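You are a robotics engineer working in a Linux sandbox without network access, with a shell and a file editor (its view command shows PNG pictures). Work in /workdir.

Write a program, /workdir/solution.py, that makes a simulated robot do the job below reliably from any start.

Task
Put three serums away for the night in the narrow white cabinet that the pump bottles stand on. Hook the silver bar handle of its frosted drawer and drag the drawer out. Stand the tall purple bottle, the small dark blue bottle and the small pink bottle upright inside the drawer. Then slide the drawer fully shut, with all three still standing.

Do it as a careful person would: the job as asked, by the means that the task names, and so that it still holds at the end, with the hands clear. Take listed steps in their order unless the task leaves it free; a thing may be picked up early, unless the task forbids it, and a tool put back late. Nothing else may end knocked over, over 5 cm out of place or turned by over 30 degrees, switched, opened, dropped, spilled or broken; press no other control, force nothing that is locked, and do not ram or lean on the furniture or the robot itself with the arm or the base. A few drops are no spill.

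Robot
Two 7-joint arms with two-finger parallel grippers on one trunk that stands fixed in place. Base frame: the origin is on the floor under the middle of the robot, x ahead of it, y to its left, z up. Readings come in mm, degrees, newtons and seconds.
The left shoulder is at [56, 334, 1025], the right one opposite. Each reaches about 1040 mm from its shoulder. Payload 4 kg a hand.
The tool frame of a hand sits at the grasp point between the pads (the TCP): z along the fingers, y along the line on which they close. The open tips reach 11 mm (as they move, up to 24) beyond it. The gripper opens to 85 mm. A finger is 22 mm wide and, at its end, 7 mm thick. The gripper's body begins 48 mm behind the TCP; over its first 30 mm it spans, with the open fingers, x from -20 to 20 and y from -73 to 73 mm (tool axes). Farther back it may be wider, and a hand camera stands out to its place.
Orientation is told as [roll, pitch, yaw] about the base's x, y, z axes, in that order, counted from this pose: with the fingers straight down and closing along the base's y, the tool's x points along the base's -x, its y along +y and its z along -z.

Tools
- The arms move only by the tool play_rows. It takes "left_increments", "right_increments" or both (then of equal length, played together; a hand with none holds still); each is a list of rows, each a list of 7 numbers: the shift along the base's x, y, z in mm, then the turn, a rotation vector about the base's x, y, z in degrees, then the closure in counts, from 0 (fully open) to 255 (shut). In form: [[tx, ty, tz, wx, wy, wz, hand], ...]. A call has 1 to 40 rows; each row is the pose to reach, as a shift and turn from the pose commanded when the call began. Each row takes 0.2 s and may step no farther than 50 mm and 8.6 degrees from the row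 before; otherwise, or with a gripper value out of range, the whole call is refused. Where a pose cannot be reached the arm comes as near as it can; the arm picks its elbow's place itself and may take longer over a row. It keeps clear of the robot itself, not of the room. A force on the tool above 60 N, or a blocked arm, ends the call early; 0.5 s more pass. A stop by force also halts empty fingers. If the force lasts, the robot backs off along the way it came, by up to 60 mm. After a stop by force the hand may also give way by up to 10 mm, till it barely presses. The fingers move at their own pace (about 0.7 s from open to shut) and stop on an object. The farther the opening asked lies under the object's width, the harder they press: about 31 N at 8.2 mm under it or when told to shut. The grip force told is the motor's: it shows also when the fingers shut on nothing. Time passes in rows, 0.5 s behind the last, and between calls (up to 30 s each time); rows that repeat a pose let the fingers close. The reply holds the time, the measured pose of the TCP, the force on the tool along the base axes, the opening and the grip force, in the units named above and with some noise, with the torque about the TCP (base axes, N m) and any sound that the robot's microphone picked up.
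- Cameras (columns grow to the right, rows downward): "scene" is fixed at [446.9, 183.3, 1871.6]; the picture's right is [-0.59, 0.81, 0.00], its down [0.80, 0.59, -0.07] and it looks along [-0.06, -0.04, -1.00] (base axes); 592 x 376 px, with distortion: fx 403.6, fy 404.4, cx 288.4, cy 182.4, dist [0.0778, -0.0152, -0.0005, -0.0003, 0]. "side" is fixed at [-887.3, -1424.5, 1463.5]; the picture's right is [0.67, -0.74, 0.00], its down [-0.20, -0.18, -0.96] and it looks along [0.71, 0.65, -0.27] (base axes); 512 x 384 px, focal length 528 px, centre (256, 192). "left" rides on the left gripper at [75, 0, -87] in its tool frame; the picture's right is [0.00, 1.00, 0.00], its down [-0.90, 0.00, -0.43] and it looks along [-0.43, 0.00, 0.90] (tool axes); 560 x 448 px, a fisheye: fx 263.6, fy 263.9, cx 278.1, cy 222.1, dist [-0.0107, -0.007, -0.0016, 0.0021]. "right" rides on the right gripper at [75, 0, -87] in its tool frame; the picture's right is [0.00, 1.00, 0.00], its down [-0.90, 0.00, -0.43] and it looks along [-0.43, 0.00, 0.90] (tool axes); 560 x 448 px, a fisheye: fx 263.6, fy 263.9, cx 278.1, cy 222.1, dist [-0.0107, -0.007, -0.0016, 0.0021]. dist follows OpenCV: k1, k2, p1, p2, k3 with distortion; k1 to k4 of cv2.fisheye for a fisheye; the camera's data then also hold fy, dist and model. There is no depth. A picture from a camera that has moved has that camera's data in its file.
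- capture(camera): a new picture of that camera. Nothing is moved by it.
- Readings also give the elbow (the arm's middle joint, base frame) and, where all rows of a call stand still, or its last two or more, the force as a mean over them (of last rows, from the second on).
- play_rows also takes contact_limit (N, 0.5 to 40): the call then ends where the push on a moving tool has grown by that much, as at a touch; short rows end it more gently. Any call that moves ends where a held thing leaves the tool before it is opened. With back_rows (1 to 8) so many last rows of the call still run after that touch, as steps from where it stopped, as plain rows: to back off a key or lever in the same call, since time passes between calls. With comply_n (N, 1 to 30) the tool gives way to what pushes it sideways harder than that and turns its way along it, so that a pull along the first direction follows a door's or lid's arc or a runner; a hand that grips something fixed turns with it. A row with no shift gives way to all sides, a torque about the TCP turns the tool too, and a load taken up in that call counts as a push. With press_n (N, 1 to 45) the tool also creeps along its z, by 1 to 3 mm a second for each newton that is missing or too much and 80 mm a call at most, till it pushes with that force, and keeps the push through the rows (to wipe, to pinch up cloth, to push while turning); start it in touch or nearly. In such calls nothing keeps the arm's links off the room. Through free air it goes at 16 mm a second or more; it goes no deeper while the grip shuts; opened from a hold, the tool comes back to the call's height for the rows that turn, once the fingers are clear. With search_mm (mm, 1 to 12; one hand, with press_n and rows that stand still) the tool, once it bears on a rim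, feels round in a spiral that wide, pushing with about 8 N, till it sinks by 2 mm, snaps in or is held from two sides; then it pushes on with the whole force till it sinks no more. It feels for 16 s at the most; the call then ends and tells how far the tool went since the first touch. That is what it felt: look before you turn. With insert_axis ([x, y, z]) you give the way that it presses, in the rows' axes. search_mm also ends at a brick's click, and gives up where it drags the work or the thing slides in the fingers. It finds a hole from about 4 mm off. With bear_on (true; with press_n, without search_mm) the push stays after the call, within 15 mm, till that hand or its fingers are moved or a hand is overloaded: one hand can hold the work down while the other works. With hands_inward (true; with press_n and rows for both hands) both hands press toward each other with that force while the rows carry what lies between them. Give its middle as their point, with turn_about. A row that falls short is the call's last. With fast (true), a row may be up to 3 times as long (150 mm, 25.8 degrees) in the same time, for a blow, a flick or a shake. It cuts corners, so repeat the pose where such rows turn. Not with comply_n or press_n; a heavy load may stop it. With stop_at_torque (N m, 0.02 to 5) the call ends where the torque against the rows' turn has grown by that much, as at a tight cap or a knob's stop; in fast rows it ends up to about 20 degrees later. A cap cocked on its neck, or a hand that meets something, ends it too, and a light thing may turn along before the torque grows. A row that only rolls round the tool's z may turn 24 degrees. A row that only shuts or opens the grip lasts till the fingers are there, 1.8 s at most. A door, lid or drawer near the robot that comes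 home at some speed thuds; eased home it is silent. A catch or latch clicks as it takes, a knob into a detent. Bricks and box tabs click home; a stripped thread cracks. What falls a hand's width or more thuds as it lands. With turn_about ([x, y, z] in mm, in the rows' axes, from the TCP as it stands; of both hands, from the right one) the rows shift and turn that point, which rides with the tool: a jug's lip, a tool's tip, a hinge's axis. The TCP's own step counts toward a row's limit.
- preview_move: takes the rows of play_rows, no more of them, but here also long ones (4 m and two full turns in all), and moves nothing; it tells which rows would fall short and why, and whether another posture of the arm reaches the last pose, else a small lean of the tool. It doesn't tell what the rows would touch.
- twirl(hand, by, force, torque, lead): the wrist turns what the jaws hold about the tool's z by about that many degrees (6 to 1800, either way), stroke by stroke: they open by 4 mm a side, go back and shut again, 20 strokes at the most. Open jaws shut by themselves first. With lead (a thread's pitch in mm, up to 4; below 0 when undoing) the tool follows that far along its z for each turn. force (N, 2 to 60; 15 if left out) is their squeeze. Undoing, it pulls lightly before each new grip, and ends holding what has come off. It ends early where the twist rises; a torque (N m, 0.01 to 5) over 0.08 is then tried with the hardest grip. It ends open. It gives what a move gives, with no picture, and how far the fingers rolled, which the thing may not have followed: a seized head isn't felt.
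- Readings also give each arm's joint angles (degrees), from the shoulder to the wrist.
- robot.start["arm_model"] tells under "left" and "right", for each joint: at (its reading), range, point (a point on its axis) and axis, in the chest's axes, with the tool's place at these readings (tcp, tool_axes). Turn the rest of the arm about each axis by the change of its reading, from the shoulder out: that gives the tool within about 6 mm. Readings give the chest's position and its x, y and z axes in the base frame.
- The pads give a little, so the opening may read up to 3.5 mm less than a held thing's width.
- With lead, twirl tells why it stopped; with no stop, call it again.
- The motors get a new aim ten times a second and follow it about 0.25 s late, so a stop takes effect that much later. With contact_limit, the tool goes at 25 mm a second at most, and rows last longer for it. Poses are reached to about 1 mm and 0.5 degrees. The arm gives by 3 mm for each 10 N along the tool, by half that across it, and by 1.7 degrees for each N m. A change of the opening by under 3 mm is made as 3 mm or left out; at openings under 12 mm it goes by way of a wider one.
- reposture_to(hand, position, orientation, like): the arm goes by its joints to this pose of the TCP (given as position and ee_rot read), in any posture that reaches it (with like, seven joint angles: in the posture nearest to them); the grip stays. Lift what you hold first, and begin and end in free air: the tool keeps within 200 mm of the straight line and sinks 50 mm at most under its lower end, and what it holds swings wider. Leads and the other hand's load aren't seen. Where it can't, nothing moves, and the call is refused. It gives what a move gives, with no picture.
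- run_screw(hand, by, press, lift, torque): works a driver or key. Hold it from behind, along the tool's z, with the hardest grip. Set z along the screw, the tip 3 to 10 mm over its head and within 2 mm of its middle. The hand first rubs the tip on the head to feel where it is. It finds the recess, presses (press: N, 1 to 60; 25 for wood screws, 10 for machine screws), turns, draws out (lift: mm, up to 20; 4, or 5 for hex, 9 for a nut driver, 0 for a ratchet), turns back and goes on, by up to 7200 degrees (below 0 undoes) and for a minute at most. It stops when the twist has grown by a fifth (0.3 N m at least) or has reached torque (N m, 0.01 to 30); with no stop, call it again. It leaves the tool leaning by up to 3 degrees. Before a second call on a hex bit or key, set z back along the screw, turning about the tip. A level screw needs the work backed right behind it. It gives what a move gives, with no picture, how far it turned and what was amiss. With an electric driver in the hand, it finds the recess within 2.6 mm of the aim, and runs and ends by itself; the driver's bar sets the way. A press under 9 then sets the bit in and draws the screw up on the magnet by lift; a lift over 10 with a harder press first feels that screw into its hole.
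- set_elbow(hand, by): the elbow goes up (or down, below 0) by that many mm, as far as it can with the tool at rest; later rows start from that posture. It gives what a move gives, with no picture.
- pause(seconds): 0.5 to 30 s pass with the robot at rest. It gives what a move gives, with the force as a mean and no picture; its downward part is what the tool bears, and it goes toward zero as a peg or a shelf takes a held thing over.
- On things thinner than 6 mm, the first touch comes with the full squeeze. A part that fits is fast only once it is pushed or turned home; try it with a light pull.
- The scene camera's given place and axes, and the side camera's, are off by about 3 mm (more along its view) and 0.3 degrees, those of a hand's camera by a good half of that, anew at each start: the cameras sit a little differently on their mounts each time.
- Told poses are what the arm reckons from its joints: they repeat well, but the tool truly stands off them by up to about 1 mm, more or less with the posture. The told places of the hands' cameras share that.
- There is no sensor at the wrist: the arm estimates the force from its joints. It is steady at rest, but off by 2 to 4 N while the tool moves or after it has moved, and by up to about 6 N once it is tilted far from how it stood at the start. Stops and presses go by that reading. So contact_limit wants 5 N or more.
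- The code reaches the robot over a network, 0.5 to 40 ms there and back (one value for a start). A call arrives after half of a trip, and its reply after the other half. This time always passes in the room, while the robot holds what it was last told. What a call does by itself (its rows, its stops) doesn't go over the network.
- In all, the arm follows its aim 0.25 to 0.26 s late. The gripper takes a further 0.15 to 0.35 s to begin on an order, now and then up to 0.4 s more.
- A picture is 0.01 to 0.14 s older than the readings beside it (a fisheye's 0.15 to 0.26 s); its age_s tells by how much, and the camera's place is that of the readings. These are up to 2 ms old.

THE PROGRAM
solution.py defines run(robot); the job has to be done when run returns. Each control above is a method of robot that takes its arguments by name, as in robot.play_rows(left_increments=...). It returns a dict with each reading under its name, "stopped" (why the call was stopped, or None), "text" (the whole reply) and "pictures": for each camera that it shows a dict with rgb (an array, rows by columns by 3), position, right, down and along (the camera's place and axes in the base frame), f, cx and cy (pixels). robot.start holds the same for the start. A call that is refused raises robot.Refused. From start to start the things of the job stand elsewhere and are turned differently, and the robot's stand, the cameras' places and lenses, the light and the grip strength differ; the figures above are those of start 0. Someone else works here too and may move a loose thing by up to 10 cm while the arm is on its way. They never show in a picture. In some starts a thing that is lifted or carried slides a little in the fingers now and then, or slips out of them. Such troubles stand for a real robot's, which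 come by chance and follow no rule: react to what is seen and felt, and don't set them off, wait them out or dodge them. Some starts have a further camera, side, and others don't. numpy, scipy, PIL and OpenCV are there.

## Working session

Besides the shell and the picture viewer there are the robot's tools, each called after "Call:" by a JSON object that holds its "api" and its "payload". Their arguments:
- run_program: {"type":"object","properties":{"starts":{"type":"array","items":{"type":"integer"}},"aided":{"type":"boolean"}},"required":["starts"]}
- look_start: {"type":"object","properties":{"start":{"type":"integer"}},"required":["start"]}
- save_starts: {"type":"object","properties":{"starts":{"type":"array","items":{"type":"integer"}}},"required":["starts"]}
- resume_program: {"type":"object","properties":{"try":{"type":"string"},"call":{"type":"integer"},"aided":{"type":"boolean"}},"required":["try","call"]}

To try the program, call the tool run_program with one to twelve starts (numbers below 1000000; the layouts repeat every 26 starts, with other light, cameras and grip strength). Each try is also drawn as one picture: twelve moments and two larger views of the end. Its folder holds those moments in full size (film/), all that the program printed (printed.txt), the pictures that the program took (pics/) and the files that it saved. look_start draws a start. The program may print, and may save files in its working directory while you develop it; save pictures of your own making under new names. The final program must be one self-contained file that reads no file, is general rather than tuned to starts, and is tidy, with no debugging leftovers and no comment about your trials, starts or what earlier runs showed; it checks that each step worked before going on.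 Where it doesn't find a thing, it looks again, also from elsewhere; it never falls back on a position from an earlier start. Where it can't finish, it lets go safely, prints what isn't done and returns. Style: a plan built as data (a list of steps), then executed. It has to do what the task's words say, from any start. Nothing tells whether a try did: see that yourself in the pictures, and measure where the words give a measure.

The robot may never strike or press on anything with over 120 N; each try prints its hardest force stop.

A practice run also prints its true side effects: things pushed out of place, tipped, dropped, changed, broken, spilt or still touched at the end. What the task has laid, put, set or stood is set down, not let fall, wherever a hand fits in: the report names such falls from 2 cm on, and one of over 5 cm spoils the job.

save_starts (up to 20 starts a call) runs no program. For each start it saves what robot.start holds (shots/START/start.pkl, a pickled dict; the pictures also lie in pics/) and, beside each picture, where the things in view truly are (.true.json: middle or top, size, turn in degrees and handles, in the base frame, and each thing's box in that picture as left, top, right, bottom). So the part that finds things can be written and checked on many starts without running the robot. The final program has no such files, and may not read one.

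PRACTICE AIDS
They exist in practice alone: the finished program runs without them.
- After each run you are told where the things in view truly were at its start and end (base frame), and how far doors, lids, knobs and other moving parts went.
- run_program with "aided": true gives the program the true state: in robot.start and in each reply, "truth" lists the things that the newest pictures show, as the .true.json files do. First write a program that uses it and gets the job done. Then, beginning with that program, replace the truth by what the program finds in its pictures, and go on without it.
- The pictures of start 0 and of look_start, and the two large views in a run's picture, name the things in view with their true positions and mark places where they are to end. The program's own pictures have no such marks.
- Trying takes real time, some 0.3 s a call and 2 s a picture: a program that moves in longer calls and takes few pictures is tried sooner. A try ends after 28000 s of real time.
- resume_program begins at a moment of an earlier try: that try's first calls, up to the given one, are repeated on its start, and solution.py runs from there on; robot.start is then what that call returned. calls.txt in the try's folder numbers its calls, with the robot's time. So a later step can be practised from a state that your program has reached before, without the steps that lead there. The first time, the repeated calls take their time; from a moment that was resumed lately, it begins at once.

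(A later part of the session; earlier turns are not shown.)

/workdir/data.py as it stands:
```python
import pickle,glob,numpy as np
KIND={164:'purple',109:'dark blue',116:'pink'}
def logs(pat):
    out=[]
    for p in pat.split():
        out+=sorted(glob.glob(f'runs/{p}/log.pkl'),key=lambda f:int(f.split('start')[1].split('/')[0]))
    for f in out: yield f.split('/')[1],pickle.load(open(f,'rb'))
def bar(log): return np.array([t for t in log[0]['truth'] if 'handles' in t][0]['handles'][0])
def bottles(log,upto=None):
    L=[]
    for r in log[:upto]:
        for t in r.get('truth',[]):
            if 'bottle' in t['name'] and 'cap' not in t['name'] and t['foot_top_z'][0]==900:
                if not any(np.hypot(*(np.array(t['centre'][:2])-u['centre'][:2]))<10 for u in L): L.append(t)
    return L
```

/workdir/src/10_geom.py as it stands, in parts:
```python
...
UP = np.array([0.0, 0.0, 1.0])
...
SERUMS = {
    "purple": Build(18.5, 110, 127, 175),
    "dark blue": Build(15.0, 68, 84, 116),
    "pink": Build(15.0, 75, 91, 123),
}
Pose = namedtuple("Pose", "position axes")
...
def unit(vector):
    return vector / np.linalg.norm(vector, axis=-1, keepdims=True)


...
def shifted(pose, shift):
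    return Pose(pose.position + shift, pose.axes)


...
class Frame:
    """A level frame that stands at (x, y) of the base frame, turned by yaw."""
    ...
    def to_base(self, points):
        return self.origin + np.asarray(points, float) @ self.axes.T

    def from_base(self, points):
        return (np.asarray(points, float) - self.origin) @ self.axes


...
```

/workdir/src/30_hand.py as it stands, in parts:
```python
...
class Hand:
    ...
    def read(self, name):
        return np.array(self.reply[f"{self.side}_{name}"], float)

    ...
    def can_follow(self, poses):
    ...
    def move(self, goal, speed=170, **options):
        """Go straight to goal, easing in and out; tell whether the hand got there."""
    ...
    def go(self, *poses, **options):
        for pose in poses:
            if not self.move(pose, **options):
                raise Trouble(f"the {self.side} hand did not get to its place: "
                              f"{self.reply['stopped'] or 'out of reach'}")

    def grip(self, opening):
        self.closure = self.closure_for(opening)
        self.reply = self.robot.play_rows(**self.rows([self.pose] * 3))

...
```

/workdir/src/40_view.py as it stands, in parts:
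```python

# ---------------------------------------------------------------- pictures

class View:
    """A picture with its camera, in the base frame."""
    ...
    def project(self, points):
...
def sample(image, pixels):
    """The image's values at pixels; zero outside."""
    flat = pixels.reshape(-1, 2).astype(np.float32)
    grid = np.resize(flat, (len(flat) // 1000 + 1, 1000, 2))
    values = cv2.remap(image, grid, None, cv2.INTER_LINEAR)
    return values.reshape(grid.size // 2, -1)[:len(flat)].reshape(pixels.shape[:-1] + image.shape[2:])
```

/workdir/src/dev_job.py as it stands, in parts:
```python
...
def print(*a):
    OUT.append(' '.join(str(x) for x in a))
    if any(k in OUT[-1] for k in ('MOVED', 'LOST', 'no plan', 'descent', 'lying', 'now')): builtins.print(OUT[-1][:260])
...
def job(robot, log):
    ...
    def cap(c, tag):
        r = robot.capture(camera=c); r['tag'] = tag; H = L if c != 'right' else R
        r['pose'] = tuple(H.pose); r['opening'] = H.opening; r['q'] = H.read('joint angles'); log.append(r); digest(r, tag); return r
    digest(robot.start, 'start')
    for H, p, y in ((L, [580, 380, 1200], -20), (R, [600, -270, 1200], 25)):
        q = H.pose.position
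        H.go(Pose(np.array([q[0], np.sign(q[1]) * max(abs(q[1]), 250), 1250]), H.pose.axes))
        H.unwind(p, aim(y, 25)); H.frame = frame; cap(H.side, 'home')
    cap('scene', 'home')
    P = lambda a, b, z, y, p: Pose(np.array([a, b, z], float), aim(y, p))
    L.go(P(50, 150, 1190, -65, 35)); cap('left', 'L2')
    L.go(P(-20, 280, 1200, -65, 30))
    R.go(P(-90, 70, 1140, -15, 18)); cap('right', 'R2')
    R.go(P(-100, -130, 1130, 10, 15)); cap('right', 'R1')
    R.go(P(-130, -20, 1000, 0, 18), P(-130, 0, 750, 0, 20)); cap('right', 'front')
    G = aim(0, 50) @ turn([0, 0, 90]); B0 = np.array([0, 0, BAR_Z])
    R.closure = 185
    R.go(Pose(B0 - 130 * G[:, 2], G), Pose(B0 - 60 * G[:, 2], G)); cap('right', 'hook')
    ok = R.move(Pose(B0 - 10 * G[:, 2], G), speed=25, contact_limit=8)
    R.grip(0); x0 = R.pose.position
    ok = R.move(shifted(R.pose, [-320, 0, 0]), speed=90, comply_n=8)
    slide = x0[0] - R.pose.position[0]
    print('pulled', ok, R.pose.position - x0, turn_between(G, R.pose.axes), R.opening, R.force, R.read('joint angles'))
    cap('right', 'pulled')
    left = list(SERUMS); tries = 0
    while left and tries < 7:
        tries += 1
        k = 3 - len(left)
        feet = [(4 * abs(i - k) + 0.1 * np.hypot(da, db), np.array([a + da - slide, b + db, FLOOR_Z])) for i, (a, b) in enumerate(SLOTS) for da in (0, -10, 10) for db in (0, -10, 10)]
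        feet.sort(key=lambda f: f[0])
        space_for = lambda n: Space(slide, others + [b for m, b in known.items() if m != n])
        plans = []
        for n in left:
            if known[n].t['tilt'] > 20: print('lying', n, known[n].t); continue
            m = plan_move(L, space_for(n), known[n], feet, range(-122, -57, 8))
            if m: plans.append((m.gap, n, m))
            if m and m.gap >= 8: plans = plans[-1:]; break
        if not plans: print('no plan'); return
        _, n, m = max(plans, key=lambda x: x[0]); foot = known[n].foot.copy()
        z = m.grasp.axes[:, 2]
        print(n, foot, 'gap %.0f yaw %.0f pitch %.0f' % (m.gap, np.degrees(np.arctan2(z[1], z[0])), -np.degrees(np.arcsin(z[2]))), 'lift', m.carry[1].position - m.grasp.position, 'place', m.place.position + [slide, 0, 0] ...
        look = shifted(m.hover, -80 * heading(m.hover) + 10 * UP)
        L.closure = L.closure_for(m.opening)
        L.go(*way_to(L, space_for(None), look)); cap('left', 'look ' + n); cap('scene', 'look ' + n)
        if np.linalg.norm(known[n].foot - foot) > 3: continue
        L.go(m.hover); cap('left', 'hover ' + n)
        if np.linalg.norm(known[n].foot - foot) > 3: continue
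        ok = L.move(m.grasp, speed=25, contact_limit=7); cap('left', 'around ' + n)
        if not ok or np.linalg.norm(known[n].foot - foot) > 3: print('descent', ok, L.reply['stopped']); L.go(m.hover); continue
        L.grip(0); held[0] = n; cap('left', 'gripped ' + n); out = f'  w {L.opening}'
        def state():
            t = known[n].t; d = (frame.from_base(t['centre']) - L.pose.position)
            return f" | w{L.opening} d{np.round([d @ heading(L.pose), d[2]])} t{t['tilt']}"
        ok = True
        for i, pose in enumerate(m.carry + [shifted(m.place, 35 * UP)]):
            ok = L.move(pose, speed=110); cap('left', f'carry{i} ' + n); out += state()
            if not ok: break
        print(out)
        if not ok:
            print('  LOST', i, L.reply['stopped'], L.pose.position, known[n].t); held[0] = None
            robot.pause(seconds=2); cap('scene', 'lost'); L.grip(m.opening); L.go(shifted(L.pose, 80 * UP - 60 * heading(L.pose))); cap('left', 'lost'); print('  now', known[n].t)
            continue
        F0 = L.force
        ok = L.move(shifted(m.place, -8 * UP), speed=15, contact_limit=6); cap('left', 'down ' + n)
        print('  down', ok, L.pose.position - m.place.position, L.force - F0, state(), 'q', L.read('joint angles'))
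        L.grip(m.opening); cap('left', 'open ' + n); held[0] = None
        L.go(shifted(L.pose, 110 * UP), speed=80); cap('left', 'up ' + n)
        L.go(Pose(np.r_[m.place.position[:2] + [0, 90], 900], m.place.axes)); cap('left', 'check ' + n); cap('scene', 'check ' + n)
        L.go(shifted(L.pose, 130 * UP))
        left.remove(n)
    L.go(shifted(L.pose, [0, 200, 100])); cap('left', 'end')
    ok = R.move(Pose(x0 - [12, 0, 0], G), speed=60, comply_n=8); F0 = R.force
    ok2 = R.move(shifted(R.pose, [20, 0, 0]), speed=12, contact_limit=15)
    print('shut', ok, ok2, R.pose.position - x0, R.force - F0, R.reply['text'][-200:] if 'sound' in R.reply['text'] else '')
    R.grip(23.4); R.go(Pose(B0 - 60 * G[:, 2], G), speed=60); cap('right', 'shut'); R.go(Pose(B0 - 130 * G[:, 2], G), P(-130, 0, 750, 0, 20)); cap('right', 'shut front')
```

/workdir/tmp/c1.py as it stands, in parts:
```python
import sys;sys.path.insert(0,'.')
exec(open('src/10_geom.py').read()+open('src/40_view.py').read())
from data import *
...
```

View /workdir/tmp/m.png

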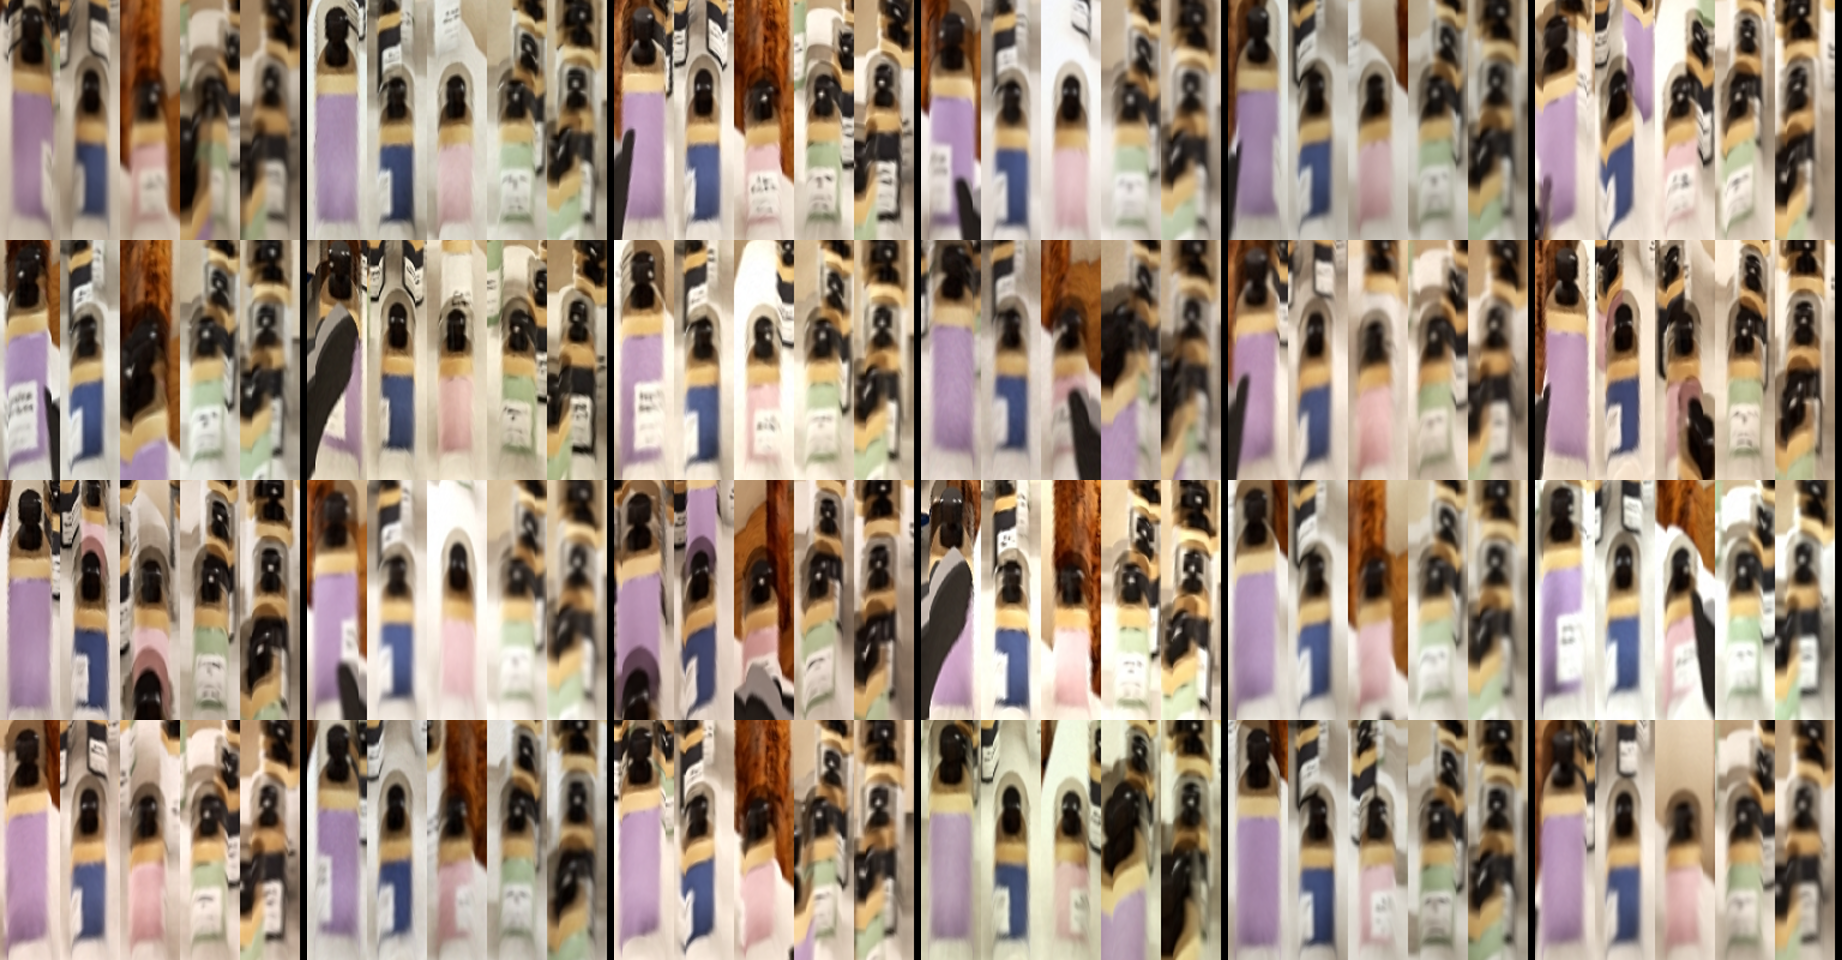

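```bash
cd /workdir; cat > tmp/c2.py <<'E'
import sys;sys.path.insert(0,'.')
exec(open('src/10_geom.py').read()+open('src/40_view.py').read())
from data import *
import matplotlib;matplotlib.use('Agg');import matplotlib.pyplot as plt
S={}
for name,log in logs('009_start* 010_start* 012_start*'):
    h=bar(log);F=Frame(h[0],h[1],45);Bs=bottles(log,7)
    for r in log[:8]:
        if r['tag'] not in ('L2','R2','R1','home'): continue
        for cam,pic in r['pictures'].items():
            v=View(pic)
            g=np.stack(np.meshgrid(np.arange(25,250,10),np.arange(-165,166,10),[900]),-1).reshape(-1,3)
            c=sample(v.rgb,v.project(F.to_base(g)));c=c[c.sum(1)>np.percentile(c.sum(1),55)];w=np.median(c,0)
            S.setdefault('white',[]).append(w)
            def add(k,P):
                P=P.reshape(-1,3);ok=np.ones(len(P),bool)
                for u in Bs:
                    if u is t: continue
                    d=v.position-P;q=np.array(u['centre'][:2])-P[:,:2];s=(q*d[:,:2]).sum(1)/(d[:,:2]**2).sum(1)
                    ok&=~((s>0)&(np.linalg.norm(q-s[:,None]*d[:,:2],axis=1)<25)&(P[:,2]+s*d[:,2]<900+u['size'][2]+45))
                px=v.project(P);ok&=(px[:,1]<255)|(cam=='scene');ok&=(px[:,1]<370)&(px[:,1]>3)&(px[:,0]>3)&(px[:,0]<555)
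                if ok.any(): S.setdefault((k,cam=='scene'),[]).append(np.median(sample(v.rgb,px[ok]),0)/w)
            for t in Bs:
                f=np.r_[t['centre'][:2],900];to=unit((v.position-f)*[1,1,0]);R=t['size'][0]/2;H=int(t['size'][2])
                n=KIND.get(H,{118:'green',126:'black',130:'black',132:'black'}.get(H))
                if n is None: continue
                sh=110 if H==164 else H-41
                add(n,f+R*to+UP*np.array([sh-6,sh-9,sh-12])[:,None]);add('gold',f+R*to+UP*np.array([sh+6,sh+9])[:,None]);add('pump',f+5*to+UP*np.array([H-10,H-5])[:,None])
            t=None
            add('top',F.to_base(np.array([[20,-165,900]])));add('top',F.to_base(np.array([[20,165,900]])));add('floor',F.to_base(np.array([[100,-230,900]])))
fig,ax=plt.subplots(2,2,figsize=(17,12))
col=dict(purple='purple',pink='hotpink',green='g',black='k',gold='orange',pump='gray',top='c',floor='brown');col['dark blue']='b'
for k,v in S.items():
    v=np.array(v)
    if k=='white': print('white',np.percentile(v,[0,10,50,90,100],axis=0).round());continue
    print(k,len(v),np.median(v,0).round(2),np.percentile(v.mean(1),[5,95]).round(2))
    l=np.log(v+0.08);a=ax[int(k[1])]
    a[0].scatter(l[:,0]-l[:,1],l[:,2]-l[:,1],c=col[k[0]],s=8);a[1].scatter(l.mean(1),l[:,2]-l[:,1],c=col[k[0]],s=8)
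for a in ax.ravel(): a.grid()
plt.tight_layout();plt.savefig('tmp/m.png',dpi=90)
E
python3 tmp/c2.py
```

```text
Traceback (most recent call last):
  File "/workdir/tmp/c2.py", line 4, in <module>
    import matplotlib;matplotlib.use('Agg');import matplotlib.pyplot as plt
    ^^^^^^^^^^^^^^^^^
ModuleNotFoundError: No module named 'matplotlib'
```

```bash
cd /workdir; python3 - <<'E'
s=open('tmp/c2.py').read()
s=s.replace("import matplotlib;matplotlib.use('Agg');import matplotlib.pyplot as plt\n","")
s=s[:s.index("fig,ax=")]+'''
col=dict(purple=(160,0,160),pink=(180,105,255),green=(0,170,0),black=(0,0,0),gold=(0,165,255),pump=(128,128,128),top=(200,200,0),floor=(30,60,140));col['dark blue']=(255,0,0)
im=np.full((1100,1600,3),255,np.uint8)
for i in range(2):
  for j in range(2):
    for g in np.arange(-2.5,1.6,.25):
        x=int((g+.6)*400) if j==0 else int((g+2.2)*300)
        if 0<=x<800: cv2.line(im,(j*800+x,i*550),(j*800+x,i*550+549),(220,220,220));cv2.putText(im,f'{g:.2f}',(j*800+x,i*550+540),0,.4,0)
        y=int(275-g*280)
        if 0<=y<550: cv2.line(im,(j*800,i*550+y),(j*800+799,i*550+y),(220,220,220));cv2.putText(im,f'{g:.2f}',(j*800,i*550+y),0,.4,0)
for k,v in S.items():
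    v=np.array(v)
    if k=='white': print('white',np.percentile(v,[0,10,50,90,100],axis=0).round());continue
    print(k,len(v),np.median(v,0).round(2),np.percentile(v.mean(1),[5,95]).round(2))
    for l in np.log(v+0.08):
        y=int(k[1])*550+int(275-(l[2]-l[1])*280)
        cv2.circle(im,(int((l[0]-l[1]+.6)*400),y),2,col[k[0]],-1);cv2.circle(im,(800+int((l.mean()+2.2)*300),y),2,col[k[0]],-1)
cv2.imwrite('tmp/m.png',im)
'''
open('tmp/c2.py','w').write(s)
E
python3 tmp/c2.py
```

```text
white [[189. 177. 160.]
 [223. 214. 200.]
 [245. 238. 226.]
 [255. 254. 246.]
 [255. 255. 255.]]
('purple', False) 145 [0.74 0.62 0.8 ] [0.65 0.79]
('gold', False) 879 [0.82 0.68 0.46] [0.29 0.81]
('pump', False) 1080 [0.16 0.13 0.12] [0.06 0.33]
('pink', False) 138 [0.9  0.76 0.75] [0.65 0.87]
('black', False) 312 [0.4  0.32 0.25] [0.15 0.69]
('green', False) 99 [0.76 0.79 0.64] [0.55 0.83]
('top', False) 111 [1.01 1.02 1.02] [0.96 1.06]
('dark blue', False) 130 [0.29 0.34 0.51] [0.29 0.44]
('floor', False) 107 [0.54 0.32 0.12] [0.29 0.48]
('purple', True) 36 [0.81 0.71 0.79] [0.67 0.9 ]
('gold', True) 240 [0.7  0.61 0.49] [0.32 0.83]
('pump', True) 234 [0.14 0.12 0.11] [0.08 0.3 ]
('pink', True) 36 [0.88 0.78 0.75] [0.51 0.9 ]
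('black', True) 95 [0.48 0.42 0.34] [0.24 0.69]
('green', True) 36 [0.78 0.77 0.61] [0.48 0.82]
('top', True) 66 [1.01 1.02 1.02] [0.98 1.05]
('dark blue', True) 35 [0.51 0.47 0.55] [0.35 0.8 ]
('floor', True) 21 [0.49 0.25 0.08] [0.14 0.37]
```

View /workdir/tmp/m.png

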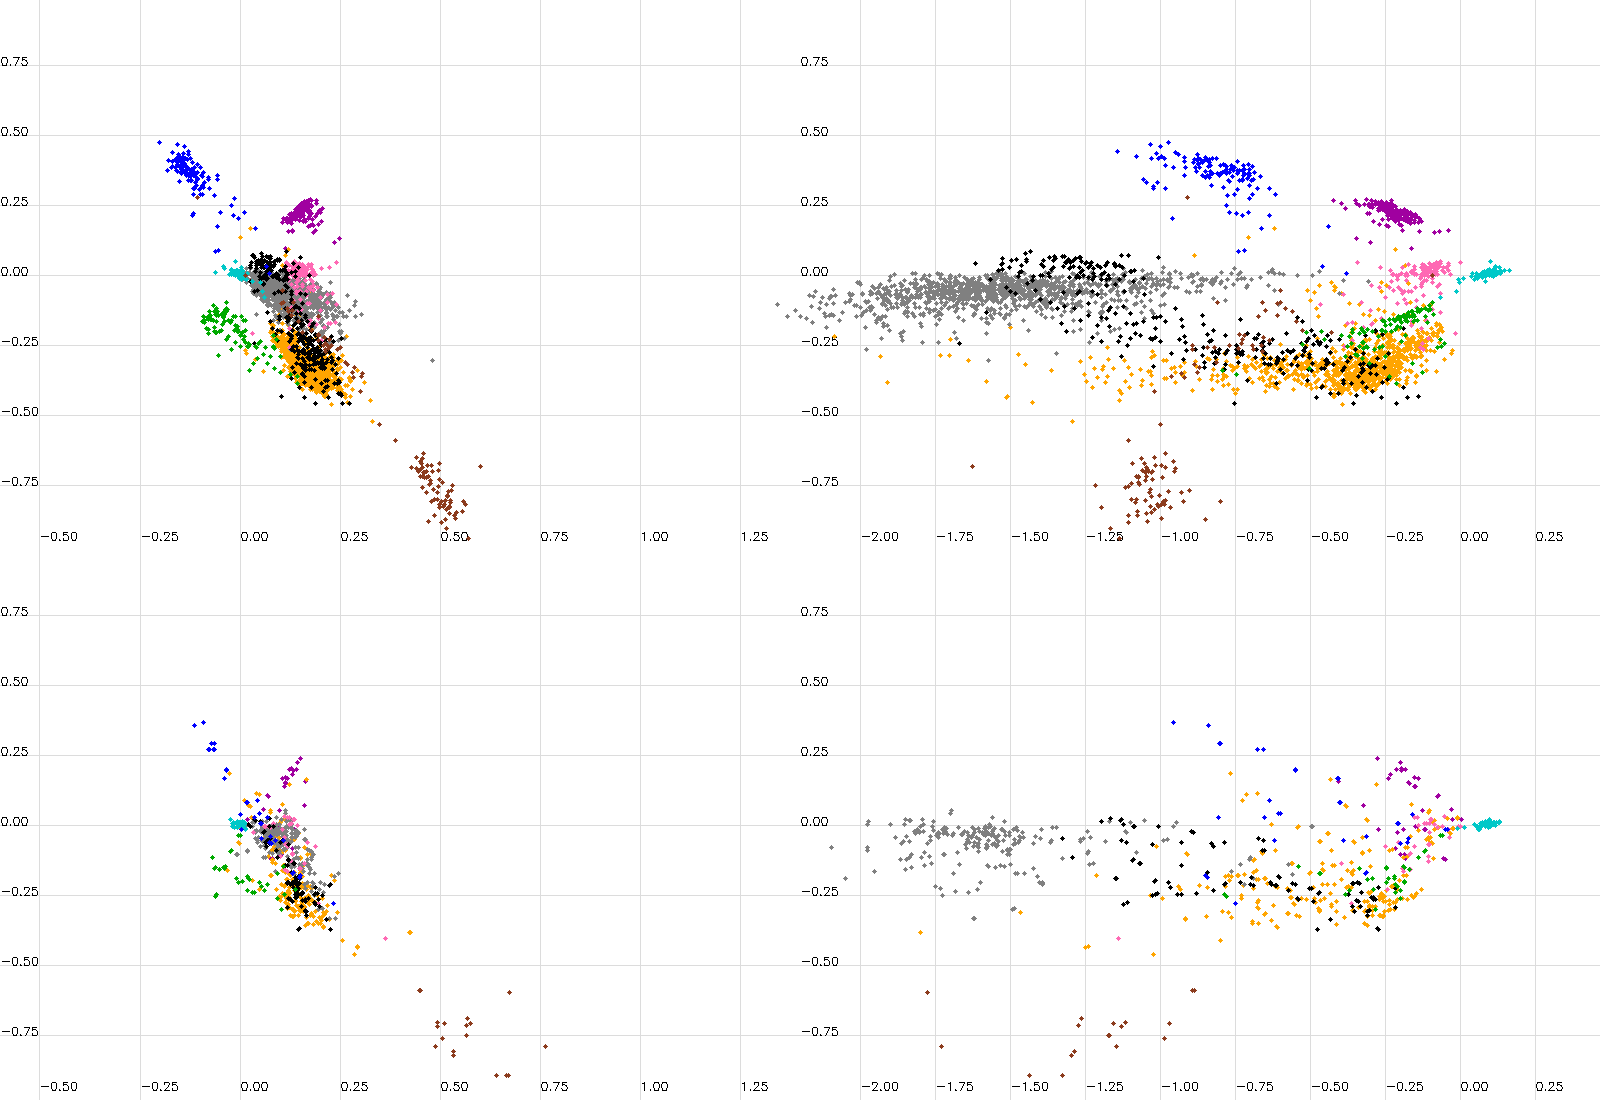

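```bash
cd /workdir; python3 - <<'E'
s=open('src/dev_job.py').read()
s=s.replace("""    L.go(P(50, 150, 1190, -65, 35)); cap('left', 'L2')
    L.go(P(-20, 280, 1200, -65, 30))
    R.go(P(-90, 70, 1140, -15, 18)); cap('right', 'R2')
    R.go(P(-100, -130, 1130, 10, 15)); cap('right', 'R1')
    R.go(P(-130, -20, 1000, 0, 18), P(-130, 0, 750, 0, 20)); cap('right', 'front')
""","""    R.go(P(-170, -60, 1050, 0, 20), P(-130, 0, 750, 0, 20)); cap('right', 'front')
""")
s=s.replace("""        k = 3 - len(left)
""","""        k = 3 - len(left)
        if tries == 1 or not again:
            views = [('V1', P(20, 230, 1140, -70, 28)), ('V2', P(-70, 110, 1110, -38, 22)), ('V3', P(-100, -10, 1090, -14, 18)), ('V4', P(-70, -130, 1090, 8, 18))]
            for tag, pose in (views if tries == 1 else views[::-1][1:]):
                if L.can_follow([pose]): L.go(pose); cap('left', tag + ' %d' % k)
                else: print('now unreachable', tag)
        again = False
""")
s=s.replace("""        look = shifted(m.hover""","""        again = True
        look = shifted(m.hover""")
s=s.replace("; cap('scene', 'look ' + n)","").replace("; cap('scene', 'check ' + n)","").replace("; cap('left', 'open ' + n)","").replace("; cap('left', 'down ' + n)","").replace("; cap('left', 'up ' + n)","")
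s=s.replace("shifted(m.place, 35 * UP)]):","shifted(m.place, 80 * UP)]):")
s=s.replace("""            if not ok: break
        print(out)
""","""            if not ok: break
            d = frame.from_base(known[n].t['centre'])[2] - L.pose.position[2]
            slid = known[n].t['size'][2] / 2 - SERUMS[n].shoulder - 5 - d
            if slid > 10 and i < 2: break
        print(out)
        if slid > 3: print('now slid', n, i, out)
        if ok and i < 2:
            if i == 1: L.go(Pose(np.r_[m.grasp.position[:2], L.pose.position[2] + 3], m.grasp.axes), speed=40)
            L.move(shifted(m.grasp, -5 * UP), speed=15, contact_limit=6); L.grip(m.opening); held[0] = None; known.pop(n); L.go(m.hover); cap('left', 'again ' + n); continue
""")
s=s.replace("L.move(shifted(m.place, -8 * UP), speed=15, contact_limit=6)","L.move(shifted(m.place, -8 * UP), speed=20, contact_limit=6)")
s=s.replace("""        L.go(Pose(np.r_[m.place.position[:2] + [0, 90], 900], m.place.axes))""","""        again = False
        L.go(P(135 - slide, 110, 860, -90, 28))""").replace("L.go(shifted(L.pose, 130 * UP))","L.go(P(135 - slide, 60, 1060, -60, 25))")
s=s.replace("L.go(shifted(L.pose, 110 * UP), speed=80)","L.move(shifted(L.pose, 110 * UP), speed=80)")
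open('src/dev_job.py','w').write(s)
E
cat src/10_geom.py src/20_space.py src/30_hand.py src/50_plan.py src/dev_job.py > solution.py; python3 -c "import solution"
```

```text
(no output)
```

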